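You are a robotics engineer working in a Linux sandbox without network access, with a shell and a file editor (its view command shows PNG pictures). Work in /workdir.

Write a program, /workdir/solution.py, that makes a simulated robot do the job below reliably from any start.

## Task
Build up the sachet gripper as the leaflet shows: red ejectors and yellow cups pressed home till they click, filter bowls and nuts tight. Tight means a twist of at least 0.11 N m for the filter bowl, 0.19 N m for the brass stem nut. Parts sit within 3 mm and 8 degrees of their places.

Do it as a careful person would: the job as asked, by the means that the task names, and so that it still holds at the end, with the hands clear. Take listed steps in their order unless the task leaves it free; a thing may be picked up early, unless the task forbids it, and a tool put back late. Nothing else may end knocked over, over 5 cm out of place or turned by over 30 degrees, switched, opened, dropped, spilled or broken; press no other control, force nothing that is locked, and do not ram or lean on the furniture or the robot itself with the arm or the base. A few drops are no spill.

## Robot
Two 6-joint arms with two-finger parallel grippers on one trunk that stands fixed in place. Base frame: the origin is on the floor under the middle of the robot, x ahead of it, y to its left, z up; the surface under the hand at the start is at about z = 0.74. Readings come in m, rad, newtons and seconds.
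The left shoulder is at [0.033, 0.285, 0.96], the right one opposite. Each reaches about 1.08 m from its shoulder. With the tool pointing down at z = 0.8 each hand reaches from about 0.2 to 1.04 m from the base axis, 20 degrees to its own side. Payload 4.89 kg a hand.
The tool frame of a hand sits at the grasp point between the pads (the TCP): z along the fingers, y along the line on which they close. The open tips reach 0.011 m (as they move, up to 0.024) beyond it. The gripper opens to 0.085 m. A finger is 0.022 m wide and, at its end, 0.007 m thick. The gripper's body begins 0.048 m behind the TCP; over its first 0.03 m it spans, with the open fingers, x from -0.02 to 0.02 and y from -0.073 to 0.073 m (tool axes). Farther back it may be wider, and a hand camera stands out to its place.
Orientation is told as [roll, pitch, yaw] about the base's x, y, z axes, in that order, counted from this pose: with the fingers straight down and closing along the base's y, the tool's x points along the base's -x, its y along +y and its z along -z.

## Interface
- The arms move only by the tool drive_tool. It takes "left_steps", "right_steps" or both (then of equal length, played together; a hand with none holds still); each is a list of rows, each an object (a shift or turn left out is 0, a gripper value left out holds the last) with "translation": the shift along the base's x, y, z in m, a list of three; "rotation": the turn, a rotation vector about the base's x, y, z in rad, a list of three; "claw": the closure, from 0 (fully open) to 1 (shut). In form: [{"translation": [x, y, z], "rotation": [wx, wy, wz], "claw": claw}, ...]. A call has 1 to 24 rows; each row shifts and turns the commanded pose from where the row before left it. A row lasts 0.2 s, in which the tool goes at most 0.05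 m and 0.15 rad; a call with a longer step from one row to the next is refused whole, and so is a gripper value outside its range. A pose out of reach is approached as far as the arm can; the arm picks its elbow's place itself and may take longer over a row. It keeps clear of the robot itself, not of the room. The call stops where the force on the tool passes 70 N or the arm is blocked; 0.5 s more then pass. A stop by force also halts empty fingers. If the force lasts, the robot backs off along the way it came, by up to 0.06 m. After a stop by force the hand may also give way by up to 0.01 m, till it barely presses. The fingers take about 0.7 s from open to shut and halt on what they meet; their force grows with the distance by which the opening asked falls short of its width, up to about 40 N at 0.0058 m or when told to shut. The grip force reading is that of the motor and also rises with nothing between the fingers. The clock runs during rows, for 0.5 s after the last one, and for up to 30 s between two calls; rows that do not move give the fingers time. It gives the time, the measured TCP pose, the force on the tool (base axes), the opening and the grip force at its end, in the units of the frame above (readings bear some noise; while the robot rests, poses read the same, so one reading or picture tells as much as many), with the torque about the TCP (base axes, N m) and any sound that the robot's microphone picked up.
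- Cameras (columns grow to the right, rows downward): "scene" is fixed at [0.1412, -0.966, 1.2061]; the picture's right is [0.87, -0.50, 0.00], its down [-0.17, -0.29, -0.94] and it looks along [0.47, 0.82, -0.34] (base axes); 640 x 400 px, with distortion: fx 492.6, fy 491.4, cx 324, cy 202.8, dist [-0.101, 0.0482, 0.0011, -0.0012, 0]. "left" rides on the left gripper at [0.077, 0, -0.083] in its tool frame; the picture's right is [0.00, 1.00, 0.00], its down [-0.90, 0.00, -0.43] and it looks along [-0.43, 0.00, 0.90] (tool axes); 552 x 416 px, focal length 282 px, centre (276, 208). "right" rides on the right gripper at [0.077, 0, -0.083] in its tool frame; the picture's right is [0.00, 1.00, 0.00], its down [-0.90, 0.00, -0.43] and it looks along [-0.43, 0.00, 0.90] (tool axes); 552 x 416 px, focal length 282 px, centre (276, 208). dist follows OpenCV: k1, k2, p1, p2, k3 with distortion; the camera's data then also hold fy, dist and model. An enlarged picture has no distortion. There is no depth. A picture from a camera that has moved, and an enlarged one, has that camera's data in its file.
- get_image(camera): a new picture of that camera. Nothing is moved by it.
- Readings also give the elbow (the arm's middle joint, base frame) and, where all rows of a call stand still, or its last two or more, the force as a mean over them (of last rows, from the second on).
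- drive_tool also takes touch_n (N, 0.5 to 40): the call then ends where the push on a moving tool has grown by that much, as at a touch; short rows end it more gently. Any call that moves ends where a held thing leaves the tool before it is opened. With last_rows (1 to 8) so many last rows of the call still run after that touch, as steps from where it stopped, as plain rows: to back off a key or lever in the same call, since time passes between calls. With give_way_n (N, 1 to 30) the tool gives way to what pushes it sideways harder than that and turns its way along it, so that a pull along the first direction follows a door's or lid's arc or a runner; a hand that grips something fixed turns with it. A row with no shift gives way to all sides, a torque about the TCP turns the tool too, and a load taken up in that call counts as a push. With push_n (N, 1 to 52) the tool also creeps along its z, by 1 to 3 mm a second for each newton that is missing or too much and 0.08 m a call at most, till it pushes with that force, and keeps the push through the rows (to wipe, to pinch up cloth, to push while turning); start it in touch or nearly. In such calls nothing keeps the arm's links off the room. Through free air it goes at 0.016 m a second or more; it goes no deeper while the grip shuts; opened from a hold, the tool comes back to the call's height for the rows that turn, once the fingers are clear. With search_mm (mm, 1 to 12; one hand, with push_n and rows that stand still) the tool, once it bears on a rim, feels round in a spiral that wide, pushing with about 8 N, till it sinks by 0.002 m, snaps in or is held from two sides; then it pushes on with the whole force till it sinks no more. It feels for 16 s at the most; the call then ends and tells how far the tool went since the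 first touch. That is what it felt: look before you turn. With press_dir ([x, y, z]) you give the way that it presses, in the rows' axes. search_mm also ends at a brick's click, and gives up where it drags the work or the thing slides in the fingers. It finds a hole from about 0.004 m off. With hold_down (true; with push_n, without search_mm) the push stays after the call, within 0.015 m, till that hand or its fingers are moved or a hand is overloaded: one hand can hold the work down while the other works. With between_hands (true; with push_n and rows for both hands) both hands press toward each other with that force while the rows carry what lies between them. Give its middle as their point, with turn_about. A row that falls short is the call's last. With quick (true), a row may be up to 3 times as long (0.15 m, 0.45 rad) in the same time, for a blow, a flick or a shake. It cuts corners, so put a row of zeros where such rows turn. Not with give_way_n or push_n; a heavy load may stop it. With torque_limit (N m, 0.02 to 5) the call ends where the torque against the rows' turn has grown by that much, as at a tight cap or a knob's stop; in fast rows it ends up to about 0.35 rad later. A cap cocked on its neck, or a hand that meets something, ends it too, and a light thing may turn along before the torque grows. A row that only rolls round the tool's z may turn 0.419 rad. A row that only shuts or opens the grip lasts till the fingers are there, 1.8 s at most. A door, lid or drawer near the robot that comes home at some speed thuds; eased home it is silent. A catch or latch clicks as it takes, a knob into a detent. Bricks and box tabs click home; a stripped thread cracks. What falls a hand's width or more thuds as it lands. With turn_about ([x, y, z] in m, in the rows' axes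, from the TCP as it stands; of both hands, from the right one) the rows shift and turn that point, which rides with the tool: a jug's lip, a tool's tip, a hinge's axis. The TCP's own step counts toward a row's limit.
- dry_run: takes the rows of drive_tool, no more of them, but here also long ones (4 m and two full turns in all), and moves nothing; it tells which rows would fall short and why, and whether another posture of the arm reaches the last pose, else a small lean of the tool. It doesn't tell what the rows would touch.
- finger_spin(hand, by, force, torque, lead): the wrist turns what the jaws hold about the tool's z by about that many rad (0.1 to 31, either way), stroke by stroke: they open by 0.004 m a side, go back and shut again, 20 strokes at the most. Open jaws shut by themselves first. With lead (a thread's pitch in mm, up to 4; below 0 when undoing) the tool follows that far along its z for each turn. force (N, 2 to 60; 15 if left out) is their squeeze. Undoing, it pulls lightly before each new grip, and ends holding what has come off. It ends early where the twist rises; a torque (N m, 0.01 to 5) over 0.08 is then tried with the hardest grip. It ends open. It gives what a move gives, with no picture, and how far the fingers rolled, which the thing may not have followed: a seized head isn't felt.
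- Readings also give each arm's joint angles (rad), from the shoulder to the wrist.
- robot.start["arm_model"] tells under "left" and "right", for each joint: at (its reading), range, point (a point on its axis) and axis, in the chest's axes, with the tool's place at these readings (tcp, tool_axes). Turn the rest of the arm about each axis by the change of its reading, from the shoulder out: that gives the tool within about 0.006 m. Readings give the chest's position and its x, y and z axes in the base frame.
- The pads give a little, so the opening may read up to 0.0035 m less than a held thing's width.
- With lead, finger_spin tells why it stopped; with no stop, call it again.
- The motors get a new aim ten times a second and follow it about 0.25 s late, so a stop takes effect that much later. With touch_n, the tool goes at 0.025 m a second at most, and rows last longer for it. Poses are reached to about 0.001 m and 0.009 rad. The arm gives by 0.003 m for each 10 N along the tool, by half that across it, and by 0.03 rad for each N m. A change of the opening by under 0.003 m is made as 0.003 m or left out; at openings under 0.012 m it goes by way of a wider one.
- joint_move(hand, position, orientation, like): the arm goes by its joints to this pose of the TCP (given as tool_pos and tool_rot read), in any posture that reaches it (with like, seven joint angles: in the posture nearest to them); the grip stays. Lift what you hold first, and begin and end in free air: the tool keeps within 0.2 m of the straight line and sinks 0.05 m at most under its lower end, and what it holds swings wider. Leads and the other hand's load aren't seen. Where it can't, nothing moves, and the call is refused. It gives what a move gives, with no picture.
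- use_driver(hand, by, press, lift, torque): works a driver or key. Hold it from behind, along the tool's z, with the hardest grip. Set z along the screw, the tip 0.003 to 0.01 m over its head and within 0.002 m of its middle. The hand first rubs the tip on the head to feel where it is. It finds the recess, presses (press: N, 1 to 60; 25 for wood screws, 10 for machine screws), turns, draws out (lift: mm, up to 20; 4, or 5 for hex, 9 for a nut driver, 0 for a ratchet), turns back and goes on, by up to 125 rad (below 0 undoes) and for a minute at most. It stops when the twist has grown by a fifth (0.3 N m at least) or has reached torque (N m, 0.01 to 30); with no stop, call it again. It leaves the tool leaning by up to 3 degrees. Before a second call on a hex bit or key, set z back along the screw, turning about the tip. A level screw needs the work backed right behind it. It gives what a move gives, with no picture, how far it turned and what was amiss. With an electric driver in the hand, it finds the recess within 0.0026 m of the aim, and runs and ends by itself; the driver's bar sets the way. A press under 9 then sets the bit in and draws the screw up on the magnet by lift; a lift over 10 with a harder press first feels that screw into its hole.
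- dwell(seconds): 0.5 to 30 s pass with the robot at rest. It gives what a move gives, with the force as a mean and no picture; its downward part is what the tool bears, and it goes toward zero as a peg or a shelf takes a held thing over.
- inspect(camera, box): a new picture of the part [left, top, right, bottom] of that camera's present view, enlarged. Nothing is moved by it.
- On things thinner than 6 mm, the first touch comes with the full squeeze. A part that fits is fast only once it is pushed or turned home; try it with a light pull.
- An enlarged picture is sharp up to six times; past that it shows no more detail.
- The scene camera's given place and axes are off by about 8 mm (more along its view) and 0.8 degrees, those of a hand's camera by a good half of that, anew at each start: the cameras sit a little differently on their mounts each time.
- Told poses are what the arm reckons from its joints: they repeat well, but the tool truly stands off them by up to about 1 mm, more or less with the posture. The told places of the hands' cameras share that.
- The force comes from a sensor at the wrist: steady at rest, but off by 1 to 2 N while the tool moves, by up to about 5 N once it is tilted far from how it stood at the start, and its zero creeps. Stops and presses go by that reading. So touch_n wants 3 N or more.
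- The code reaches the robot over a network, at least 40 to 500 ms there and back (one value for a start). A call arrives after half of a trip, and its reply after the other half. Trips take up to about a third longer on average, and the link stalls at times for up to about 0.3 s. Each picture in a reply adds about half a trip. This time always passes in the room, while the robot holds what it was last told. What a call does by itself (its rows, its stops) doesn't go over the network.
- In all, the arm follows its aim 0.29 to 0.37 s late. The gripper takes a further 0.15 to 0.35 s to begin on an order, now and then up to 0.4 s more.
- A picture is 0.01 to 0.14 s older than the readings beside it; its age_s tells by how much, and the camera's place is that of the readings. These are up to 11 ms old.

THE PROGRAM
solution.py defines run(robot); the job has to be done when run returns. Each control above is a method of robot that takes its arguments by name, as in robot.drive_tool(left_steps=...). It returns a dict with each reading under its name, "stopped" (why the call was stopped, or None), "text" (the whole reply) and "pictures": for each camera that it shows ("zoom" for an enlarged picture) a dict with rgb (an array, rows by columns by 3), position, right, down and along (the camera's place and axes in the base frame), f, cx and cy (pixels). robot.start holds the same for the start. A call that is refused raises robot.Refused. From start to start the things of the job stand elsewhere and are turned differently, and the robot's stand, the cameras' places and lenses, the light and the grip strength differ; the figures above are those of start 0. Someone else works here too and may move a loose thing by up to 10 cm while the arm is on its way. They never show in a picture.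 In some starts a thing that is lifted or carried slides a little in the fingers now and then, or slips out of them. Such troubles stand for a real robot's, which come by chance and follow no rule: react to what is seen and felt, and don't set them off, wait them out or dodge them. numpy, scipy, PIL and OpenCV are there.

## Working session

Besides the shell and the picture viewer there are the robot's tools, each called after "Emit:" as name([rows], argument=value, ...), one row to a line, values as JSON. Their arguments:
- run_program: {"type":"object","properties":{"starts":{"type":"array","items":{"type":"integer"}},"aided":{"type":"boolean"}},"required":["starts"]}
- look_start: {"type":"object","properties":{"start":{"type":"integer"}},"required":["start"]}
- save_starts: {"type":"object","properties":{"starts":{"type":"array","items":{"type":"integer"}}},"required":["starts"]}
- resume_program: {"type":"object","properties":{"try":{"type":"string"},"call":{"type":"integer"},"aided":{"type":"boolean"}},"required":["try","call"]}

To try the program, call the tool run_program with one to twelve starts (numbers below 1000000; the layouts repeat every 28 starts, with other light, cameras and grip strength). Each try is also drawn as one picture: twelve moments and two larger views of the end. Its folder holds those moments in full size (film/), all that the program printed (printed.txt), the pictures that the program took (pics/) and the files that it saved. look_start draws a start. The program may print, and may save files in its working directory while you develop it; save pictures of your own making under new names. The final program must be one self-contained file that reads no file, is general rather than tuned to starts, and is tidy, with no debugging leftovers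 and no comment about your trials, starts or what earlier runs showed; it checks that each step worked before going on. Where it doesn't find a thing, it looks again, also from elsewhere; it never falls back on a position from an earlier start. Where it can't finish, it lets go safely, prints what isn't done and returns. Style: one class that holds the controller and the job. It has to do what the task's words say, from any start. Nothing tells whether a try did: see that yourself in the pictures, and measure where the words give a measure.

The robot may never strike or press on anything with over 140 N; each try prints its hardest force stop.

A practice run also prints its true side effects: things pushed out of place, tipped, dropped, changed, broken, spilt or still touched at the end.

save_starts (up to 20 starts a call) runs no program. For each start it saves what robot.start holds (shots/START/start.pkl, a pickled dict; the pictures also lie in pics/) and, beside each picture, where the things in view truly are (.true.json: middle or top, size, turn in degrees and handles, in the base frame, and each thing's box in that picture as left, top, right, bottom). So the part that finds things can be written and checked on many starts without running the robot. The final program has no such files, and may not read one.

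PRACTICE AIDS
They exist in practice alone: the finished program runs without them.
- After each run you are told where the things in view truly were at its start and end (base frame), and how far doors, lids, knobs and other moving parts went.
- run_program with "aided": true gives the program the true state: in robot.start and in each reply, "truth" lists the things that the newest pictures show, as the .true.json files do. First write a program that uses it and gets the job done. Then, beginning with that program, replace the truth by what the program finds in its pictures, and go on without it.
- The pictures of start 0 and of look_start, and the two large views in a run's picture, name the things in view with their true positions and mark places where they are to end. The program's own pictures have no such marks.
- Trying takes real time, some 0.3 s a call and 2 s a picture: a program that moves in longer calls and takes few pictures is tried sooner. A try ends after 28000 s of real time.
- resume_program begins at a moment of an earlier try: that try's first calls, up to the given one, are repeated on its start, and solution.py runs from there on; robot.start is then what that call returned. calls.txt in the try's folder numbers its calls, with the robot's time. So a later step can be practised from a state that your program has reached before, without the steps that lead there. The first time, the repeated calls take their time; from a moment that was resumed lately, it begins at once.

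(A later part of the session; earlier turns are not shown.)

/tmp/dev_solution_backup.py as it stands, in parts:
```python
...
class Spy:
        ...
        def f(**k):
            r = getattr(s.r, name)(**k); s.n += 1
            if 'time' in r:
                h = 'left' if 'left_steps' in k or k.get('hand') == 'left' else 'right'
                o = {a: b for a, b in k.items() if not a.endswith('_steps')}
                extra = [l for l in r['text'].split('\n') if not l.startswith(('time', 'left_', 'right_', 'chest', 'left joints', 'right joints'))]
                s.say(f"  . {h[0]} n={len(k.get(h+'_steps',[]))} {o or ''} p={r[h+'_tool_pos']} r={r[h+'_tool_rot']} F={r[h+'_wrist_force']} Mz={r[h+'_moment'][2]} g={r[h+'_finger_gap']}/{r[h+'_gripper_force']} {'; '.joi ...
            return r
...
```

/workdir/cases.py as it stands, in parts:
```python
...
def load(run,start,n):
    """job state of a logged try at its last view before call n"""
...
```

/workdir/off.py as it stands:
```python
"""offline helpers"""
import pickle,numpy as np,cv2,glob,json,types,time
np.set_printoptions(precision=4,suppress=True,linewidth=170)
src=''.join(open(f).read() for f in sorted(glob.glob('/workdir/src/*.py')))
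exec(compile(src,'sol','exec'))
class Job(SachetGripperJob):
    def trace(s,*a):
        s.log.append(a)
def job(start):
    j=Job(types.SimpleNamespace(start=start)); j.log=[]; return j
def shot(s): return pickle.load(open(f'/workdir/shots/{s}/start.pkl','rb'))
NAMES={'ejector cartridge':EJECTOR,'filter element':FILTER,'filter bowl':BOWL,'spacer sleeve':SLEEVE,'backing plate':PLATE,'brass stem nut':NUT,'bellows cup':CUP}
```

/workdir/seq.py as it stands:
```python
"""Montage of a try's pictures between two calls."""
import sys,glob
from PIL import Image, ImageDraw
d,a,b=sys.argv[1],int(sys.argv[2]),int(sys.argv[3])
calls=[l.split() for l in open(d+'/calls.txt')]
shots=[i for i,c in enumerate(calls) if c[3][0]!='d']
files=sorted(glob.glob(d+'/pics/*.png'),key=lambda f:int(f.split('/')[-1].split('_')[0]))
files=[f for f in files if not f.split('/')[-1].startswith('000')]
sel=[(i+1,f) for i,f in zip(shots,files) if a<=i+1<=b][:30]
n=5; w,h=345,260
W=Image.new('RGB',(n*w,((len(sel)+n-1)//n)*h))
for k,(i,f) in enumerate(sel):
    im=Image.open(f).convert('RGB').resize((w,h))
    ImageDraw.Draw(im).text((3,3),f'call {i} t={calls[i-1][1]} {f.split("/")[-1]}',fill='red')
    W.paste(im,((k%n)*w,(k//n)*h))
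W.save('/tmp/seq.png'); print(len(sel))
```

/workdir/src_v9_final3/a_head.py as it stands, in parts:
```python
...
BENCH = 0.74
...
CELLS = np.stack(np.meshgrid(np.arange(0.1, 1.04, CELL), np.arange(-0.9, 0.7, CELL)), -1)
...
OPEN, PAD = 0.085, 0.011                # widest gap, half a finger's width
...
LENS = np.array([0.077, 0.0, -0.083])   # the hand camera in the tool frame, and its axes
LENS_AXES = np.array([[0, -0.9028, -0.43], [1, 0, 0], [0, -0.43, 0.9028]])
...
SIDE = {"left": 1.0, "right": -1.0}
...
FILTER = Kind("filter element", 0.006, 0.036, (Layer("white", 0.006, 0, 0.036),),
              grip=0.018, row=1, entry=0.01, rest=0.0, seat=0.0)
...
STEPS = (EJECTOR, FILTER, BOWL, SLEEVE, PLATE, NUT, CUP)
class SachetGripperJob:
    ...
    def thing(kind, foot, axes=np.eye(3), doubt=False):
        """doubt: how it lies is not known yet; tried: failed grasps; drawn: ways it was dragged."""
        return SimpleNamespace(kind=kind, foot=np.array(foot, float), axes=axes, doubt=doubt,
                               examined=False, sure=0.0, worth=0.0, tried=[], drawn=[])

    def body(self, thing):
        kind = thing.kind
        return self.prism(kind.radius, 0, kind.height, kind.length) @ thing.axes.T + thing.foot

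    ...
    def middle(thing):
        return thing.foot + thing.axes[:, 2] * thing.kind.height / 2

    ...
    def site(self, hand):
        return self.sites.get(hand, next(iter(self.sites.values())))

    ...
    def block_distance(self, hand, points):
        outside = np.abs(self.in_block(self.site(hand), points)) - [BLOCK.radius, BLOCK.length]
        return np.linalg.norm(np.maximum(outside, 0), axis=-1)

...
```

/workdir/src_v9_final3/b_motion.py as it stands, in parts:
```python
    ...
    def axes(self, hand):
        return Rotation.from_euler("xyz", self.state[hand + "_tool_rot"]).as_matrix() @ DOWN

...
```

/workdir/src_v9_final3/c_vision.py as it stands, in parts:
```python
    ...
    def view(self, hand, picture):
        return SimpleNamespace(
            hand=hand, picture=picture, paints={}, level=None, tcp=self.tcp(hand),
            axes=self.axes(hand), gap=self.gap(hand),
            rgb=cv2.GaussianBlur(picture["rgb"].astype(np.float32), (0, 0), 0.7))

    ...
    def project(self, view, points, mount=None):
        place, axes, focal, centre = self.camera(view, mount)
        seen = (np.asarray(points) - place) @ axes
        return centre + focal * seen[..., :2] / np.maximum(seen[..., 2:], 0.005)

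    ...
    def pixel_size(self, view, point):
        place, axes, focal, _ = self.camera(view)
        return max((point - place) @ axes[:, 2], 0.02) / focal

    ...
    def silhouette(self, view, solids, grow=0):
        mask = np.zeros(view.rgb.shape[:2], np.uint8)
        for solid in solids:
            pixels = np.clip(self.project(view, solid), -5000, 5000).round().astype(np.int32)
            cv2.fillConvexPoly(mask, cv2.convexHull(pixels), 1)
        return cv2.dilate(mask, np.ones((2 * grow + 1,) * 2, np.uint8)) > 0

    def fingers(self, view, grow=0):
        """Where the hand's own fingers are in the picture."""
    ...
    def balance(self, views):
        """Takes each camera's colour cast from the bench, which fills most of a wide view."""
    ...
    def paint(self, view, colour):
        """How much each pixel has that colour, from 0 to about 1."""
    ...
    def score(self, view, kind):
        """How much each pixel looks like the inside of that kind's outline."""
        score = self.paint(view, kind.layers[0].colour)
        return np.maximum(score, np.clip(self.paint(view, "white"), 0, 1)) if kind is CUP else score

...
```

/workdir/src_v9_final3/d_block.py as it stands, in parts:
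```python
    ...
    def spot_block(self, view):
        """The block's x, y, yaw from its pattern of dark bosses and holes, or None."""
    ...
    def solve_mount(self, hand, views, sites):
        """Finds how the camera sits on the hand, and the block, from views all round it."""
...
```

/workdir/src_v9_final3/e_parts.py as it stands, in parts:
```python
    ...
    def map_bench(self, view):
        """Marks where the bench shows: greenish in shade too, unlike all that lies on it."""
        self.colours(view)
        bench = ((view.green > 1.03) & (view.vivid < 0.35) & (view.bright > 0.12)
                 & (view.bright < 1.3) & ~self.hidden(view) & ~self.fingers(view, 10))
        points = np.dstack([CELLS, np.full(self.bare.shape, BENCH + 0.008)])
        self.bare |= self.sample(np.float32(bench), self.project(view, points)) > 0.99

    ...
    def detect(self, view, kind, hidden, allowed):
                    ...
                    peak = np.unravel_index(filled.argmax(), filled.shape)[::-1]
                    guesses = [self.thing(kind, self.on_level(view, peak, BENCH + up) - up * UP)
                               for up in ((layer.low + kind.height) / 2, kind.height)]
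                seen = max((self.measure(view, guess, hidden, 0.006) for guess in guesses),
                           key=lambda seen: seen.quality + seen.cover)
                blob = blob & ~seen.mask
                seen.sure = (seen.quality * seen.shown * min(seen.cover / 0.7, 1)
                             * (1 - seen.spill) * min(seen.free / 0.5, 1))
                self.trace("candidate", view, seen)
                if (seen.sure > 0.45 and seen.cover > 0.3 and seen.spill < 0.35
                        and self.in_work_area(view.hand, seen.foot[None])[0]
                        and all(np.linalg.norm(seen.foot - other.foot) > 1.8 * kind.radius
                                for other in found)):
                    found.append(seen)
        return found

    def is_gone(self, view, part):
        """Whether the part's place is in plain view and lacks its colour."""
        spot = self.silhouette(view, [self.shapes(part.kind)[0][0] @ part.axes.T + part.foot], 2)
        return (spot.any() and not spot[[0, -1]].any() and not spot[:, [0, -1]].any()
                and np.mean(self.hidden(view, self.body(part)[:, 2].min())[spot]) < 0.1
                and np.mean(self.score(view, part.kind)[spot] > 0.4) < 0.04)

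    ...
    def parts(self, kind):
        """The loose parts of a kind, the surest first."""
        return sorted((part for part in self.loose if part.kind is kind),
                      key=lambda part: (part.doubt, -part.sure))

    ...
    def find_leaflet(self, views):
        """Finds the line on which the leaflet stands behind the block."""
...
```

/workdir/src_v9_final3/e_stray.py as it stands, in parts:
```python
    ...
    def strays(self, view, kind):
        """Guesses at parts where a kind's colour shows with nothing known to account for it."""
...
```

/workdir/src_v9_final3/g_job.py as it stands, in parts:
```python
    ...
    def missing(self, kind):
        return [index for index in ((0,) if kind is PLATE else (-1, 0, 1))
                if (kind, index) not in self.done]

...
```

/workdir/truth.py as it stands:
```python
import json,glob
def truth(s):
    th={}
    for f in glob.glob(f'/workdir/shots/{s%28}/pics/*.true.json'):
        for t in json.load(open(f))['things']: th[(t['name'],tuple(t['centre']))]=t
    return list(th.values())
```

```bash
cd /workdir; python3 seq.py runs/035_start221 0 11; cp /tmp/seq.png /tmp/seq0.png; python3 - <<'E'
d='runs/035_start221'
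calls=[l.split() for l in open(d+'/calls.txt')]
code=''.join({'d':'.','g':'G','i':'z'}[c[3][0]] for c in calls)
for i in range(0,len(code),100): print(i,code[i:i+100])
E
ls runs/035_start221/pics | head -12; cat runs/035_start221/pics/001*.json
```

```text
5
0 .G.G..G.G.G..z..z...z..z...z..z..z....z..z...z..z...z..z..z...G..z...........z..G..z..........z..G..
100 z.........G..z.............z..z..z.z.G..z..........z..G.z.z.z.z.z.z.z.z.z.z..z.z.G..z.........G..z..
200 .........z..G.z.z.z.z.z.z.z.z.z.G.G.G.z.z.z.z.z.z.z.z.z.G.G.z.z.z..G..z.z.z.z.z.z.z.z.z..G..z.z.z.z.
300 z.z.z.z.z.G.G..z.z.z.z.z.z.G.G..z.z.z.z.z.z..G.z.z.z.G..z....z.z.z.G.z.z.z.z.z.z.z.z.z.G.G.G.z.z.z.z
400 .z.z.z.z.z.G.G.z.z.z..G..z.z.z.z.z.z.G..z.z.z.z.z.z.G..z.z.z.G.G.G..z.z.z.z.z.z..G.z.z.z.G..z....z.z
500 .z.G..z.........G..G.z.z.z.z.z.z.z.z.z.z.z.z.G.G.G.z.z.z.z.z.z.z.z.z.G.G.G..z.z.z.z.z.z.z.z.z..G..z.
600 z.z.z.z.z.z.z.z.G.G..z.z.z..G.G..z.z.z.z.z.z..G.z.z.z.z.z.z.z.z.z.G..z.z.z.z.z.z.G.z.z.z.z.z.z..G.z.
700 z.z..G.z.z.z.z.z.z.z.z.z.z.z.z.G.z.z.z.G.z.z.z.z.z.z.z.z.z.z.z.z.G.z.z.z..G.G.G.G.G.z.z.z.z.z.z.z.z.
800 z.z.z.z.G.z.z.z.z.z.z.G.z.z.z.G.z.z.z.z.z.z.z.z.z.z.z.z.G.z.z.z.G.G..z.z.z.z.z.z.G..z.z.z.z.z.z.z.z.
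900 z.G.G..z.z.z.z.z.z.z.z.z..G.G..z.z.z.z.z.z.z.z.z.z.z.z..G.z.z.z.z.z.z.z.z.z.G..z.z.z..G.z.z.z.z.z.z.
1000 .G.z.z.z.z.z.z.G.z.z.z..G.G.z.z.z.z.z.z.G.z.z.z.z.z.z.G.G.z.z.z..G.G.
000_left.json
000_left.png
000_right.json
000_right.png
000_scene.json
000_scene.png
002_left.json
002_left.png
004_left.json
004_left.png
008_right.json
008_right.pngcat: 'runs/035_start221/pics/001*.json': No such file or directory
```

View /tmp/seq0.png

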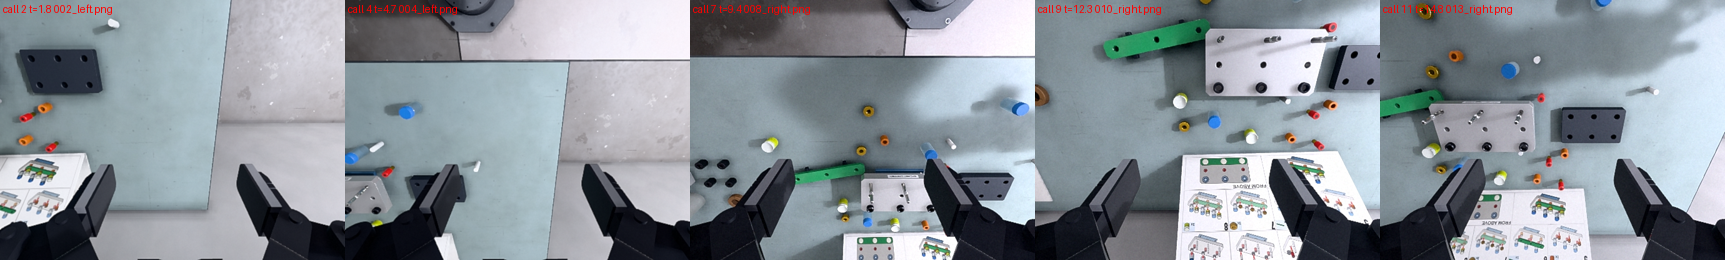

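View /workdir/runs/035_start221/film.png

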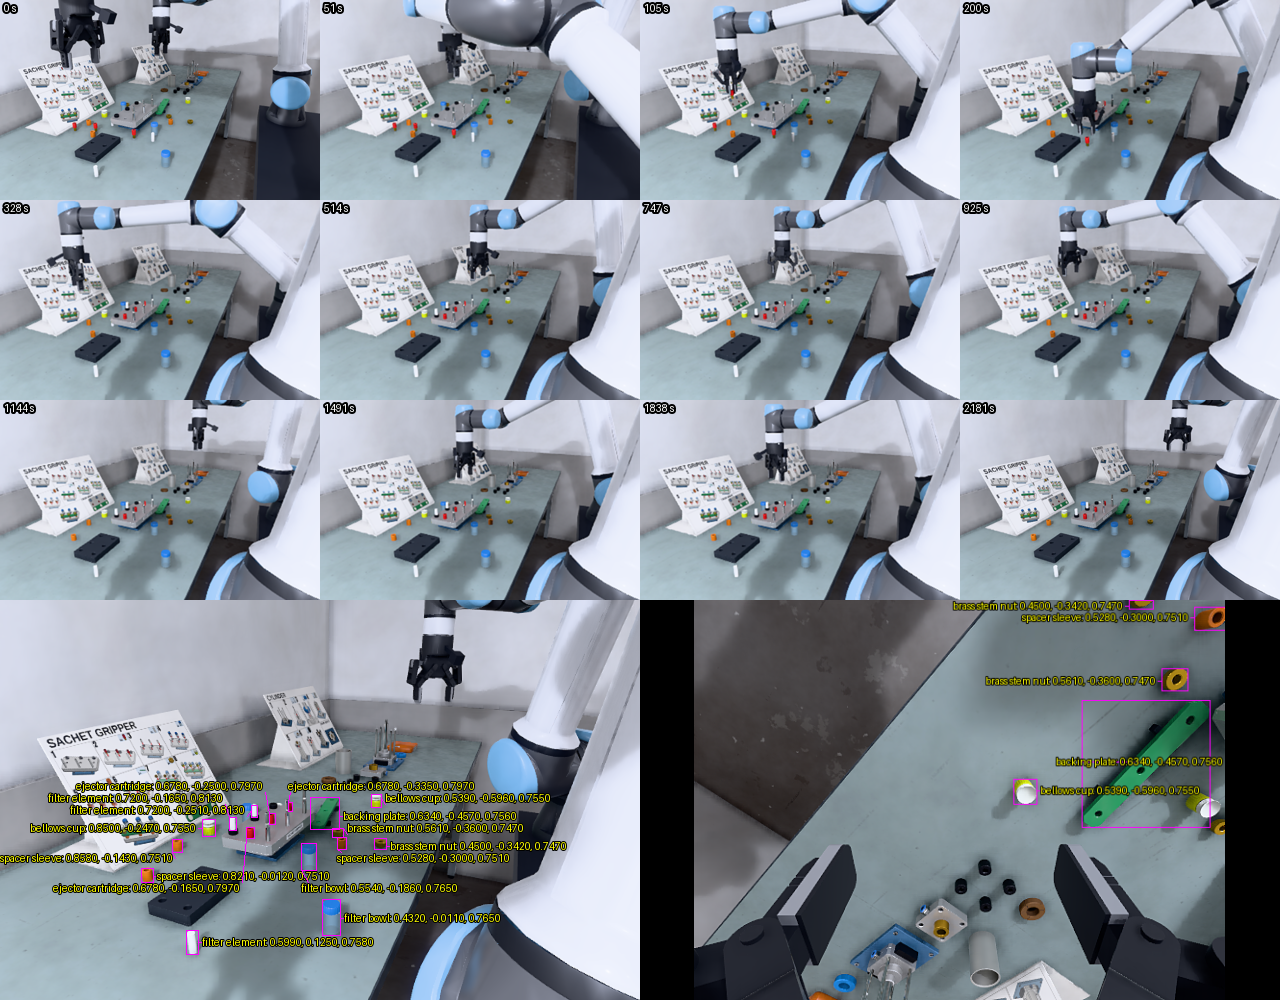

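```bash
cd /workdir; cat src/d_block.py; cat runs/035_start221/pics/002_left.json; ls runs/035_start221/pics | sed -n 13,24p; cat runs/035_start221/pics/0*zoom*.json | head -c 900; grep -l "replay\|class Fake" *.py; python3 -c "
import pickle
s=pickle.load(open('shots/221/start.pkl','rb')); print(s.keys()); print({k:v for k,v in s['pictures']['left'].items() if k!='rgb'})"
```

```text
    # ------------------------------------------------- the block and the cameras

    def spot_block(self, view):
        """The block's x, y, yaw from its pattern of dark bosses and holes, or None."""
        grey = view.rgb.mean(-1)
        size = int(0.036 / self.pixel_size(view, self.on_level(view, [276, 100], DECK))) | 1
        around = cv2.morphologyEx(grey, cv2.MORPH_CLOSE, np.ones((size, size), np.uint8))
        dark = (grey < 0.55 * around) & (around > self.colours(view).level) & (view.vivid < 0.4)
        _, _, stats, middles = cv2.connectedComponentsWithStats(dark.astype(np.uint8))
        spots = self.on_level(view, middles[1:], DECK + 0.003)
        widths = np.sqrt(stats[1:, 4] * 4 / np.pi) * [self.pixel_size(view, p) for p in spots]
        bosses = spots[(widths > 0.015) & (widths < 0.03), :2]
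        holes = spots[(widths > 0.006) & (widths < 0.015), :2]
        for one, other in permutations(bosses, 2):
            line, middle = other - one, (one + other) / 2
            if abs(np.linalg.norm(line) - 2 * PITCH) > 0.012:
                continue
            yaw = np.arctan2(-line[0], line[1])
            site = np.r_[middle - ROW * np.array([np.cos(yaw), np.sin(yaw)]), yaw]
            wanted = self.on_block(site, [[0, k * PITCH, 0] for k in (-1, 0, 1)])[:, :2]
            hits = sum(np.any(np.linalg.norm(holes - p, axis=1) < 0.006) for p in wanted)
            if hits >= 2 and np.linalg.norm(bosses - middle, axis=1).min() < 0.006:
                return site
        return None

    def landmarks(self, view, site):
        """The pixels of those bosses and holes that show clearly, by their number."""
        score = -np.clip(view.rgb.mean(-1) / np.percentile(view.rgb.mean(-1), 85), 0, 1)
        boss, hole = self.prism(BOSS.radius, -0.005, 0.005), self.prism(0.0058, 0, 0)
        found = {}
        for number, mark in enumerate(self.on_block(site, MARKS)):
            shape = [(boss if MARKS[number, 0] else hole, 1)]
            pose = self.sliding(self.thing(BOSS, mark))
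            shift, quality = self.fit(view, score, shape, pose, [0.01, 0.01])
            if quality > 0.7:
                found[number] = self.project(view, pose(shift)[0])
        return found

    def solve_mount(self, hand, views, sites):
        """Finds how the camera sits on the hand, and the block, from views all round it."""
        spread = np.r_[[0.006] * 3, [0.015] * 3, 0.002, [9.0] * 3, [0.0003] * 12]

        def misses(unknown):
            # Light shifts each mark a little, alike in all views: the last 12 unknowns.
            marks = MARKS + np.c_[unknown[10:].reshape(6, 2), np.zeros(6)]
            points = self.on_block(unknown[7:10], marks)
            return np.concatenate([
                (self.project(view, points[list(found)], unknown[:7]) - list(found.values()))
                .ravel() * self.pixel_size(view, points[2]) for view, found in marked]) / 0.0003

        def cost(unknown, robust):
            miss = misses(unknown)
            return np.r_[np.sign(miss) * np.sqrt(np.log1p(miss ** 2)) if robust else miss,
                         unknown / spread]

        unknown = np.r_[self.mount[hand], np.mean(sites, 0), np.zeros(12)]
        for _ in range(2):
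            marked = [(view, self.landmarks(view, site)) for view, site in zip(views, sites)]
            marked = [(view, found) for view, found in marked if len(found) >= 3]
            if len(marked) < 4:
                return False
            for robust in (False, True):
                unknown = least_squares(cost, unknown, x_scale=0.01, args=(robust,)).x
            self.mount[hand], sites = unknown[:7], [unknown[7:10]] * len(views)
        self.sites[hand] = unknown[7:10]
        self.trace("mount", hand, unknown[:10], np.std(misses(unknown)), len(misses(unknown)) // 2)
        return np.median(np.abs(misses(unknown))) < 2

    def calibrate(self, hand, views):
        """Photographs the block from several heights and sides; views are wide ones to add."""
        seen = [(view, self.spot_block(view)) for view in views if view.hand == hand]
        seen = [(view, site) for view, site in seen if site is not None]
        rounds = (((0.0, 0.07, 0.0), (0.0, 0.0, 1.4), (0.0, 0.02, 2.7), (0.0, 0.0, -1.4),
                   (0.0, 0.02, -2.7), (-0.05, 0.0, 0.0), (0.05, 0.0, 0.0)),
                  ((0.0, 0.06, -2.0), (0.03, 0.04, -0.7), (-0.03, 0.04, 0.7), (0.0, 0.06, 2.0)))
        for poses in rounds:
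            for aside, height, roll in poses:
                site = self.site(hand)
                point = self.within_reach(
                    hand, self.on_block(site, [ROW / 2, aside, HOVER - DECK + height]))
                self.travel(hand, point, gap=OPEN)
                self.roll(hand, self.heading(hand, point) + roll - self.yaw(hand), 0.41)
                view = self.close_up(hand, self.on_block(
                    site, list(product((-0.014, 0.056), (-0.097, 0.097), (0, 0.01)))))
                found = self.spot_block(view)
                seen.append((view, site if found is None else found))
            if self.solve_mount(hand, *zip(*seen)):
                return
        raise self.GiveUp(f"the {hand} camera does not show the block clearly")

{"position": [0.6441, 0.2413, 1.1525], "right": [0.0014, 1.0, -0.0004], "down": [0.9031, -0.0011, 0.4293], "along": [0.4293, -0.0009, -0.9031], "f": 281.6, "cx": 276.0, "cy": 208.0, "age_s": 0.019}010_right.json
010_right.png
013_right.json
013_right.png
016_zoom.json
016_zoom.png
020_zoom.json
020_zoom.png
025_zoom.json
025_zoom.png
028_zoom.json
028_zoom.png
{"position": [0.6187, -0.2565, 1.068], "right": [-0.0511, 0.9986, 0.0043], "down": [0.9013, 0.0442, 0.431], "along": [0.4303, 0.0259, -0.9024], "f": 636.6, "cx": 278.3, "cy": 321.0, "age_s": 0.018}{"position": [0.6854, -0.329, 0.9976], "right": [-0.9927, 0.1201, -0.0037], "down": [0.1066, 0.8952, 0.4326], "along": [0.0552, 0.4291, -0.9015], "f": 395.5, "cx": 295.0, "cy": 274.0, "age_s": 0.013}{"position": [0.7666, -0.2814, 1.0181], "right": [-0.3795, -0.9252, 0.0003], "down": [-0.8354, 0.3428, 0.4297], "along": [-0.3977, 0.1628, -0.903], "f": 541.6, "cx": 277.0, "cy": 283.0, "age_s": 0.019}{"position": [0.6773, -0.1767, 0.9982], "right": [0.9747, 0.2237, -0.0029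], "down": [0.2031, -0.8787, 0.4321], "along": [0.0941, -0.4217, -0.9018], "f": 389.6, "cx": 255.9, "cy": 274.4, "age_s": 0.035}{"position": [0.7627, -0.2148, 1.0177], "right": [0.4754, -0.8797, 0.0056], "down": [-0.7954, -0.4271,rv.py
t19.py
dict_keys(['stopped', 'text', 'time', 'left_tool_pos', 'left_tool_rot', 'left_wrist_force', 'left_moment', 'left_finger_gap', 'left_gripper_force', 'left_joint angles', 'left_elbow', 'right_tool_pos', 'right_tool_rot', 'right_wrist_force', 'right_moment', 'right_finger_gap', 'right_gripper_force', 'right_joint angles', 'right_elbow', 'chest position', 'chest axes', 'pictures', 'arm_model'])
{'position': array([0.5093, 0.1401, 1.1678]), 'right': array([1.6e-03, 1.0e+00, 4.0e-04]), 'down': array([ 0.9027, -0.0015,  0.4303]), 'along': array([ 4.303e-01, -4.000e-04, -9.027e-01]), 'f': 281.6, 'cx': 276.0, 'cy': 208.0, 'age_s': 0.022}
```

```bash
cd /workdir; cat rv.py; cat t19.py | head -40
```

```text
"""offline replay of the views of a run"""
from off import *
def load(run):
    d=pickle.load(open((glob.glob(f'/workdir/runs/{run}/views.pkl') or glob.glob(f'/workdir/runs/{run}*/views.pkl'))[0],'rb'))
    j=job(shot(0)); j.mount=d['mount']; j.tint=d['tint']; j.sites=d['sites']; j.leaflet=d['leaflet']
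    j.d=d
    if 'bare' in d: j.bare=d['bare']
    return j
def getview(j,i):
    s=j.d['views'][i]; rgb=cv2.imdecode(s['png'],1); pic=dict(s['pic'],rgb=rgb)
    v=j.view(s['hand'],pic); v.tcp=s['tcp']; v.axes=s['axes']; v.gap=s['gap']; v.tags=s['tags']; v.n=s['n']; v.id=i
    j.done=[(STEPS[k],x) for k,x in s['done']]
    if 'loose' in s: j.loose=[SimpleNamespace(**dict(p,kind=STEPS[p['kind']])) for p in s['loose']]
    return v
def draw(j,v,solids,col=(255,0,255),im=None):
    im=v.picture['rgb'].copy() if im is None else im
    for s in solids:
        cv2.polylines(im,[cv2.convexHull((j.project(v,s)*8).astype(np.int32))],True,col,1,cv2.LINE_AA,3)
    return im
def sheet(ims,cols,out,scale=1.0):
    ims=[cv2.resize(i,(int(552*scale),int(416*scale)),interpolation=cv2.INTER_AREA) for i in ims]
    while len(ims)%cols: ims.append(np.zeros_like(ims[0]))
    cv2.imwrite(out,np.vstack([np.hstack(ims[i:i+cols]) for i in range(0,len(ims),cols)])[...,::-1])
if __name__=='__main__':
    import sys
    j=load(sys.argv[1]); ims=[]
    for i in sys.argv[4:]:
        v=getview(j,int(i)); im=v.picture['rgb'].copy(); cv2.putText(im,f'v{i}',(4,22),0,0.8,(255,255,0),2); ims.append(im)
    sheet(ims,int(sys.argv[2]),'pics/m.png',float(sys.argv[3]))
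def drops(pat='013'):
    import os
    for d in sorted(glob.glob(f'/workdir/runs/{pat}*')):
        if os.path.exists(d+'/drops.pkl'):
            j=load(d.split('/')[-1])
            for r in pickle.load(open(d+'/drops.pkl','rb')): yield j,d[-2:],r
def crop(j,v,c,half,size=200,im=None):
    u=j.project(v,np.array(c)); s=int(2*half/j.pixel_size(v,np.array(c)))
    return cv2.resize(cv2.getRectSubPix(v.picture['rgb'] if im is None else im,(s,s),tuple(map(float,u))),(size,size),interpolation=cv2.INTER_AREA)
def tiles(T,cols,out='/workdir/pics/m.png'):
    T=list(T)
    while len(T)%cols: T.append(np.zeros_like(T[0]))
    cv2.imwrite(out,np.vstack([np.hstack(T[i:i+cols]) for i in range(0,len(T),cols)])[...,::-1])
# survey replay + plans, on old runs
from rv import *
import sys
from truth import truth
from multiprocessing import Pool
def one(run):
    j=load(run); st=int(run.split('start')[1]); out=[]
    views=[getview(j,i) for i in range(7)]; j.done=[]; j.loose=[]; j.bare[:]=False
    t0=time.time()
    j.find_leaflet(views); j.bare|=j.block_distance('right',CELLS)<0.008
    for v in views: j.map_bench(v)
    for v in views: j.note(v,first=True)
    for k in STEPS:
        for p in j.parts(k)[len(j.missing(k)):]: p.doubt=True
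    T=[t for t in truth(st) if t['name'] in NAMES]
    err=[]
    for t in T:
        k=NAMES[t['name']]; d=[np.linalg.norm(p.foot[:2]-t['centre'][:2]) for p in j.parts(k)[:1 if k is PLATE else 3]]
        err.append(min(d,default=9))
        if err[-1]>0.004: out.append(f'MISS {k.name} {t["centre"]} {err[-1]:.3f}')
    out.insert(0,f'{run} {time.time()-t0:.1f}s n={[len(j.parts(k)) for k in STEPS]} maxerr {max(err)*1e3:.1f} minsure {[round(float(j.parts(k)[:3][-1].sure),2) if j.parts(k) else 0 for k in STEPS]} extra {[(k.name,p.foot[:2].round(3),round(p.sure,2)) for k in STEPS for p in j.parts(k)[1 if k is PLATE else 3:]]}')
    if len(sys.argv)>2:
      for k in STEPS:
        while j.missing(k) and j.parts(k):
            t0=time.time(); parts=j.parts(k)[:len(j.missing(k))]
            part,index,hand,g=j.choose(parts,j.missing(k)); j.active=hand or j.active
            if g is None or g.lean is not None or g.cost>2.5 or time.time()-t0>3: out.append(f'   {k.name} {part.foot[:2].round(3)} {index} {hand} {g and (round(g.cost,1),round(g.yaw,2),g.pitch,g.lean,round(g.gap,3))} {time.time()-t0:.1f}s')
            j.forget(part); j.done.append((k,index))
    return '\n'.join(out)
runs=[d.split('/')[-1] for d in sorted(glob.glob('runs/'+sys.argv[1]+'*'))]
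with Pool(2) as P:
    for r in P.imap(one,runs): print(r,flush=True)
```

```bash
cd /workdir; cat > fr.py <<'E'
"""offline replay from the pictures of an untraced try"""
from off import *
import os
def pictures(d):
    calls=[l.split() for l in open(d+'/calls.txt')]
    shots=[i+1 for i,c in enumerate(calls) if c[3][0]!='d']
    files=sorted(glob.glob(d+'/pics/*.png'),key=lambda f:int(f.split('/')[-1].split('_')[0]))
    return list(zip(shots,[f for f in files if not f.split('/')[-1].startswith('000')]))
def mkview(j,f,hand,n=0):
    pic=json.load(open(f[:-3]+'json')); pic['rgb']=cv2.imread(f)[...,::-1].copy()
    v=j.view(hand,pic)
    cam=np.array([pic['right'],pic['down'],pic['along']]).T
    u,_,w=np.linalg.svd(cam@LENS_AXES.T); v.axes=u@w; v.tcp=np.array(pic['position'])-v.axes@LENS; v.gap=OPEN; v.id=n
    return v
def survey(d,notes=True):
    j=job(shot(221)); P=pictures(d)
    views=[mkview(j,f'{d}/pics/000_{h}.png',h) for h in SIDE]
    k=0
    while 'zoom' not in P[k][1]:
        views.append(mkview(j,P[k][1],P[k][1].split('_')[-1][:-4],P[k][0])); k+=1
    j.balance(views[:7]); seen=[j.spot_block(v) for v in views]; views=views[:7]
    j.sites['right']=next(s for s in reversed(seen) if s is not None)
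    for hand in ('right','left'):
        sn=[(v,j.spot_block(v)) for v in views if v.hand==hand]; sn=[x for x in sn if x[1] is not None]
        for _ in range(7):
            v=mkview(j,P[k][1],hand); k+=1; s=j.spot_block(v); sn.append((v,j.site(hand) if s is None else s))
        j.solve_mount(hand,*zip(*sn))
    j.find_leaflet(views); j.bare|=j.block_distance('right',CELLS)<0.008
    for v in views: j.map_bench(v)
    j.views=views; j.P=P[k:]
    if notes: note(j)
    return j
def note(j):
    for v in j.views: j.note(v,first=True)
    for kind in STEPS:
        for part in j.parts(kind)[len(j.missing(kind)):]: part.doubt=True
if __name__=='__main__':
    j=survey('runs/035_start221')
    for k in STEPS: print(k.name,[(p.foot[:2].round(3),round(p.sure,2),p.doubt) for p in j.parts(k)])
    for t in j.log:
        if t[0]=='candidate' and t[2].kind is FILTER:
            s=t[2]; print(t[1].hand,t[1].id,s.foot[:2].round(3),*(f'{a}={getattr(s,a):.2f}' for a in ('quality','shown','cover','spill','free','sure')))
    print(j.tint,j.mount,j.sites)
    ims=[np.hstack([v.picture['rgb'],np.repeat(np.uint8(np.clip(j.paint(v,'white'),0,1)*255)[...,None],3,2)]) for v in j.views[1:]]
    cv2.imwrite('/tmp/w.png',cv2.resize(np.vstack([np.hstack(ims[i:i+2]) for i in range(0,6,2)])[...,::-1],None,fx=0.85,fy=0.85))
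E
python3 fr.py
```

```text
ejector [(array([ 0.614, -0.123]), np.float64(1.0), False), (array([ 0.79 , -0.107]), np.float64(1.0), False), (array([ 0.873, -0.073]), np.float64(1.0), False)]
filter element [(array([ 0.535, -0.13 ]), np.float64(0.85), False), (array([0.6  , 0.126]), np.float64(0.83), False)]
filter bowl [(array([ 0.433, -0.011]), np.float64(1.0), False), (array([ 0.554, -0.185]), np.float64(1.0), False), (array([ 0.8 , -0.34]), np.float64(1.0), False)]
spacer sleeve [(array([ 0.771, -0.065]), np.float64(1.0), False), (array([ 0.859, -0.143]), np.float64(1.0), False), (array([ 0.528, -0.3  ]), np.float64(1.0), False)]
backing plate [(array([ 0.634, -0.457]), np.float64(0.88), False)]
stem nut [(array([ 0.561, -0.36 ]), np.float64(1.0), False), (array([ 0.827, -0.414]), np.float64(1.0), False), (array([ 0.45 , -0.342]), np.float64(1.0), False)]
cup [(array([ 0.539, -0.596]), np.float64(1.0), False), (array([ 0.758, -0.418]), np.float64(1.0), False), (array([ 0.851, -0.247]), np.float64(0.96), False)]
left 0 [ 0.536 -0.129] quality=0.83 shown=1.00 cover=0.86 spill=0.00 free=1.00 sure=0.83
left 0 [0.6   0.126] quality=0.85 shown=1.00 cover=0.70 spill=0.00 free=1.00 sure=0.85
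left 0 [ 0.757 -0.177] quality=0.90 shown=0.22 cover=0.86 spill=0.00 free=1.00 sure=0.20
left 0 [ 0.913 -0.004] quality=0.29 shown=1.00 cover=0.95 spill=0.56 free=0.40 sure=0.10
left 0 [ 0.901 -0.019] quality=0.00 shown=1.00 cover=0.76 spill=0.59 free=0.40 sure=0.00
left 0 [ 0.904 -0.36 ] quality=0.31 shown=1.00 cover=0.62 spill=0.46 free=0.43 sure=0.13
left 0 [ 0.913 -0.347] quality=0.48 shown=1.00 cover=0.62 spill=0.31 free=0.52 sure=0.29
left 0 [ 0.913 -0.3  ] quality=0.56 shown=1.00 cover=0.66 spill=0.23 free=0.55 sure=0.41
right 0 [ 0.755 -0.179] quality=0.95 shown=0.19 cover=0.66 spill=0.00 free=1.00 sure=0.17
right 0 [ 1.025 -0.424] quality=0.40 shown=1.00 cover=0.95 spill=0.57 free=0.40 sure=0.13
left 2 [0.6   0.126] quality=0.83 shown=1.00 cover=0.80 spill=0.00 free=1.00 sure=0.83
left 2 [ 0.897 -0.093] quality=0.38 shown=1.00 cover=0.60 spill=0.33 free=0.19 sure=0.08
left 2 [ 0.899 -0.12 ] quality=0.31 shown=1.00 cover=0.58 spill=0.37 free=0.35 sure=0.12
left 2 [0.899 0.004] quality=0.21 shown=1.00 cover=0.56 spill=0.41 free=0.56 sure=0.10
left 4 [ 0.537 -0.128] quality=0.83 shown=1.00 cover=0.87 spill=0.00 free=0.90 sure=0.83
left 4 [0.6   0.127] quality=0.71 shown=1.00 cover=0.61 spill=0.00 free=1.00 sure=0.62
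left 4 [ 0.915 -0.004] quality=0.62 shown=0.41 cover=0.75 spill=0.15 free=0.80 sure=0.22
right 7 [ 0.279 -0.067] quality=0.00 shown=1.00 cover=1.00 spill=0.95 free=0.00 sure=0.00
right 7 [ 0.309 -0.284] quality=0.23 shown=1.00 cover=0.96 spill=0.83 free=0.04 sure=0.00
right 7 [ 0.32  -0.306] quality=0.33 shown=1.00 cover=0.96 spill=0.62 free=0.31 sure=0.08
right 7 [ 0.308 -0.318] quality=0.17 shown=1.00 cover=1.00 spill=0.93 free=0.00 sure=0.00
right 7 [ 0.534 -0.13 ] quality=0.81 shown=1.00 cover=0.57 spill=0.00 free=1.00 sure=0.66
right 7 [ 1.011 -0.424] quality=0.43 shown=1.00 cover=0.91 spill=0.55 free=0.42 sure=0.16
right 9 [ 0.644 -0.113] quality=0.76 shown=0.37 cover=0.85 spill=0.06 free=1.00 sure=0.27
right 9 [ 0.756 -0.179] quality=0.82 shown=0.97 cover=0.33 spill=0.00 free=1.00 sure=0.37
right 9 [ 1.021 -0.428] quality=0.44 shown=1.00 cover=0.92 spill=0.58 free=0.39 sure=0.14
right 9 [ 0.982 -0.424] quality=0.46 shown=1.00 cover=0.91 spill=0.60 free=0.37 sure=0.14
right 11 [ 0.535 -0.13 ] quality=0.85 shown=1.00 cover=0.92 spill=0.00 free=1.00 sure=0.85
{'left': array([0.9873, 1.    , 1.076 ], dtype=float32), 'right': array([1.0098, 1.    , 1.0931], dtype=float32)} {'left': array([-0.0029, -0.0012, -0.0039,  0.0043,  0.0027,  0.0014,  0.0002]), 'right': array([ 0.0013,  0.0031,  0.0038,  0.0003,  0.005 ,  0.0025, -0.0007])} {'right': array([ 0.6784, -0.2497, -0.0022]), 'left': array([ 0.679 , -0.2492,  0.0007])}
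```

View /tmp/w.png

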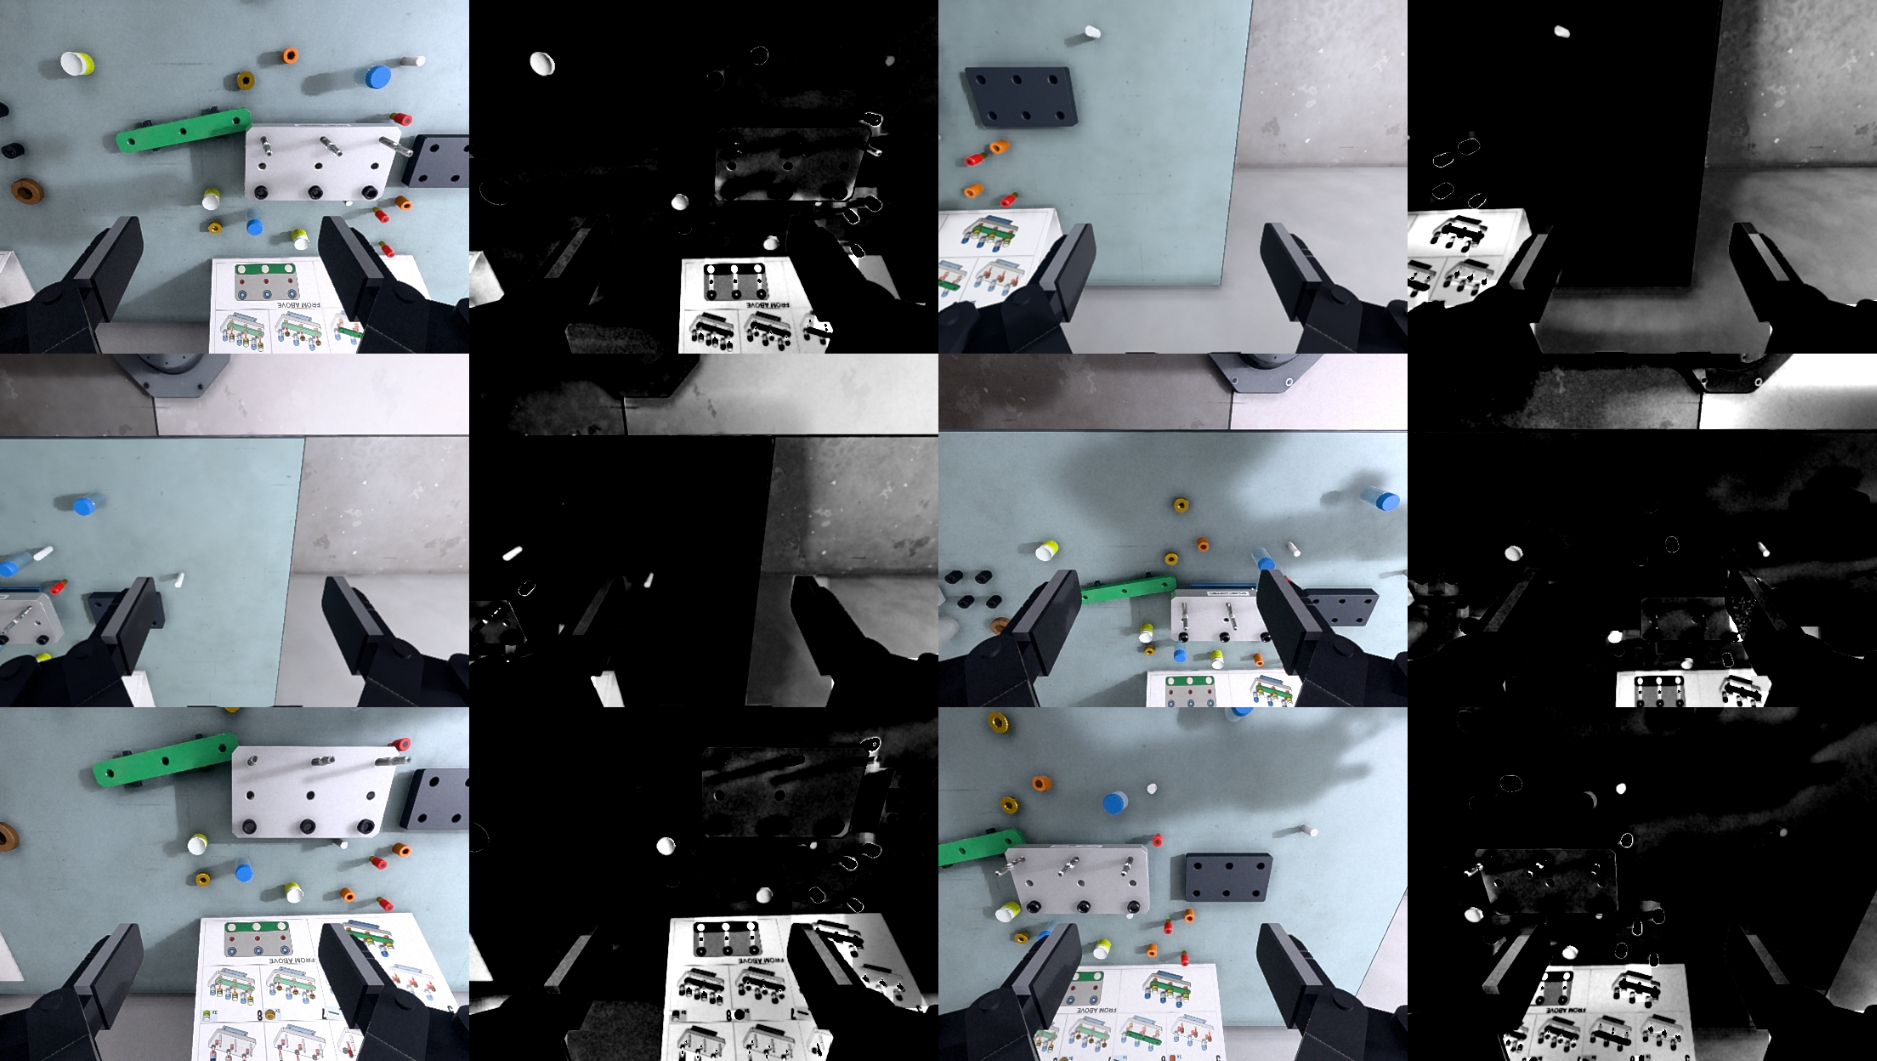

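```bash
cd /workdir; cat > t33.py <<'E'
from fr import *
j=survey('runs/035_start221')
f=j.thing(FILTER,[0.6,0.126,BENCH]); T=[]; hand='left'
for n,p in j.P:
    if 'zoom' not in p: hand=p.split('_')[-1][:-4]
    v=mkview(j,p,hand,n)
    u=j.project(v,j.middle(f))
    if not (5<u[0]<547 and 5<u[1]<411) or j.fingers(v)[int(u[1]),int(u[0])]: continue
    spot=j.silhouette(v,[j.body(f)],2); sc=j.score(v,FILTER)
    print(n,p.split('/')[-1],u.round(),'gone',j.is_gone(v,f),f'share {np.mean(sc[spot]>0.4):.2f} max {sc[spot].max():.2f} level {v.level:.0f} strays',[(s.foot[:2].round(3),round(s.sure,2)) for s in j.strays(v,FILTER) if np.linalg.norm(s.foot-f.foot)<0.04])
    s=int(0.1/j.pixel_size(v,f.foot))
    c=lambda im:cv2.resize(cv2.getRectSubPix(im,(s,s),tuple(map(float,u))),(150,150))
    im=np.vstack([c(v.picture['rgb']),c(np.repeat(np.uint8(np.clip(sc,0,1)*255)[...,None],3,2))]).copy(); cv2.putText(im,str(n),(3,14),0,0.5,(255,0,0),1); T.append(im)
T=T[:36]; T+=[T[0]*0]*(-len(T)%12)
cv2.imwrite('/tmp/w.png',np.vstack([np.hstack(T[i:i+12]) for i in range(0,len(T),12)])[...,::-1])
E
python3 t33.py
```

```text
138 167_right.png [ 51. 266.] gone True share 0.00 max 0.38 level 145 strays []
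195 231_right.png [243. 402.] gone False share 0.08 max 0.94 level 156 strays []
235 274_right.png [324. 206.] gone False share 0.17 max 0.57 level 171 strays []
237 277_right.png [527. 206.] gone True share 0.04 max 0.44 level 142 strays []
316 361_zoom.png [ 86. 122.] gone False share 0.70 max 0.96 level 169 strays []
318 363_zoom.png [458. 104.] gone False share 0.31 max 0.66 level 183 strays []
320 365_zoom.png [312. 385.] gone False share 0.17 max 1.18 level 194 strays []
346 393_right.png [377. 361.] gone False share 0.59 max 0.82 level 162 strays []
390 439_right.png [325. 205.] gone False share 0.16 max 0.56 level 176 strays []
392 441_right.png [528. 207.] gone False share 0.05 max 0.47 level 138 strays []
482 535_right.png [379. 364.] gone False share 0.34 max 0.64 level 156 strays [(array([0.583, 0.115]), np.float64(0.21))]
517 572_right.png [473. 277.] gone False share 0.20 max 0.94 level 180 strays []
548 604_right.png [323. 206.] gone False share 0.18 max 0.58 level 172 strays []
550 606_right.png [530. 203.] gone True share 0.00 max 0.38 level 146 strays []
622 680_zoom.png [ 87. 124.] gone False share 0.70 max 0.93 level 175 strays []
624 682_zoom.png [456. 100.] gone False share 0.32 max 0.69 level 178 strays []
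626 684_zoom.png [318. 385.] gone False share 0.17 max 1.15 level 189 strays []
647 706_right.png [380. 361.] gone False share 0.39 max 0.86 level 155 strays [(array([0.58 , 0.125]), np.float64(0.62))]
649 708_zoom.png [255. 181.] gone False share 0.30 max 0.68 level 174 strays []
651 710_zoom.png [251. 256.] gone False share 0.37 max 0.75 level 177 strays []
653 712_zoom.png [326. 227.] gone False share 0.74 max 1.18 level 160 strays []
667 727_right.png [414. 205.] gone False share 0.08 max 0.44 level 194 strays []
682 742_left.png [198. 208.] gone False share 0.16 max 0.76 level 171 strays []
684 744_zoom.png [307. 188.] gone False share 0.26 max 0.66 level 218 strays []
686 746_zoom.png [234. 209.] gone False share 0.62 max 0.89 level 183 strays []
688 748_zoom.png [289. 257.] gone False share 0.66 max 0.90 level 186 strays []
697 757_right.png [215. 362.] gone True share 0.00 max 0.37 level 143 strays []
766 828_right.png [99. 71.] gone False share 0.25 max 0.63 level 184 strays []
768 830_zoom.png [280. 205.] gone False share 0.74 max 1.03 level 166 strays []
770 832_zoom.png [280. 208.] gone False share 0.37 max 0.74 level 184 strays []
772 834_zoom.png [275. 205.] gone False share 0.30 max 0.69 level 170 strays []
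775 837_right.png [370.  69.] gone False share 0.33 max 0.58 level 175 strays []
823 887_right.png [326. 205.] gone False share 0.18 max 0.54 level 179 strays []
831 895_right.png [530. 203.] gone True share 0.00 max 0.35 level 151 strays []
920 986_zoom.png [ 94. 132.] gone False share 0.71 max 0.96 level 164 strays []
922 988_zoom.png [448. 107.] gone False share 0.31 max 0.67 level 185 strays []
924 990_zoom.png [317. 380.] gone False share 0.21 max 1.10 level 189 strays []
957 1024_right.png [378. 363.] gone False share 0.14 max 0.69 level 143 strays [(array([0.58 , 0.115]), np.float64(0.25))]
971 1038_zoom.png [230. 188.] gone False share 0.28 max 0.63 level 185 strays []
973 1040_zoom.png [267. 271.] gone False share 0.36 max 0.67 level 187 strays []
975 1042_zoom.png [338. 205.] gone False share 0.73 max 1.13 level 155 strays []
977 1044_right.png [413. 203.] gone False share 0.09 max 0.47 level 192 strays []
987 1054_left.png [200. 207.] gone False share 0.15 max 0.76 level 157 strays []
989 1056_zoom.png [309. 188.] gone False share 0.25 max 0.66 level 192 strays []
991 1058_zoom.png [234. 208.] gone False share 0.62 max 0.91 level 182 strays []
993 1060_zoom.png [287. 258.] gone False share 0.66 max 0.88 level 190 strays []
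1002 1069_right.png [214. 362.] gone True share 0.00 max 0.30 level 153 strays []
1041 1109_right.png [100.  72.] gone False share 0.25 max 0.63 level 206 strays []
1055 1124_right.png [373.  69.] gone False share 0.33 max 0.58 level 184 strays []
```

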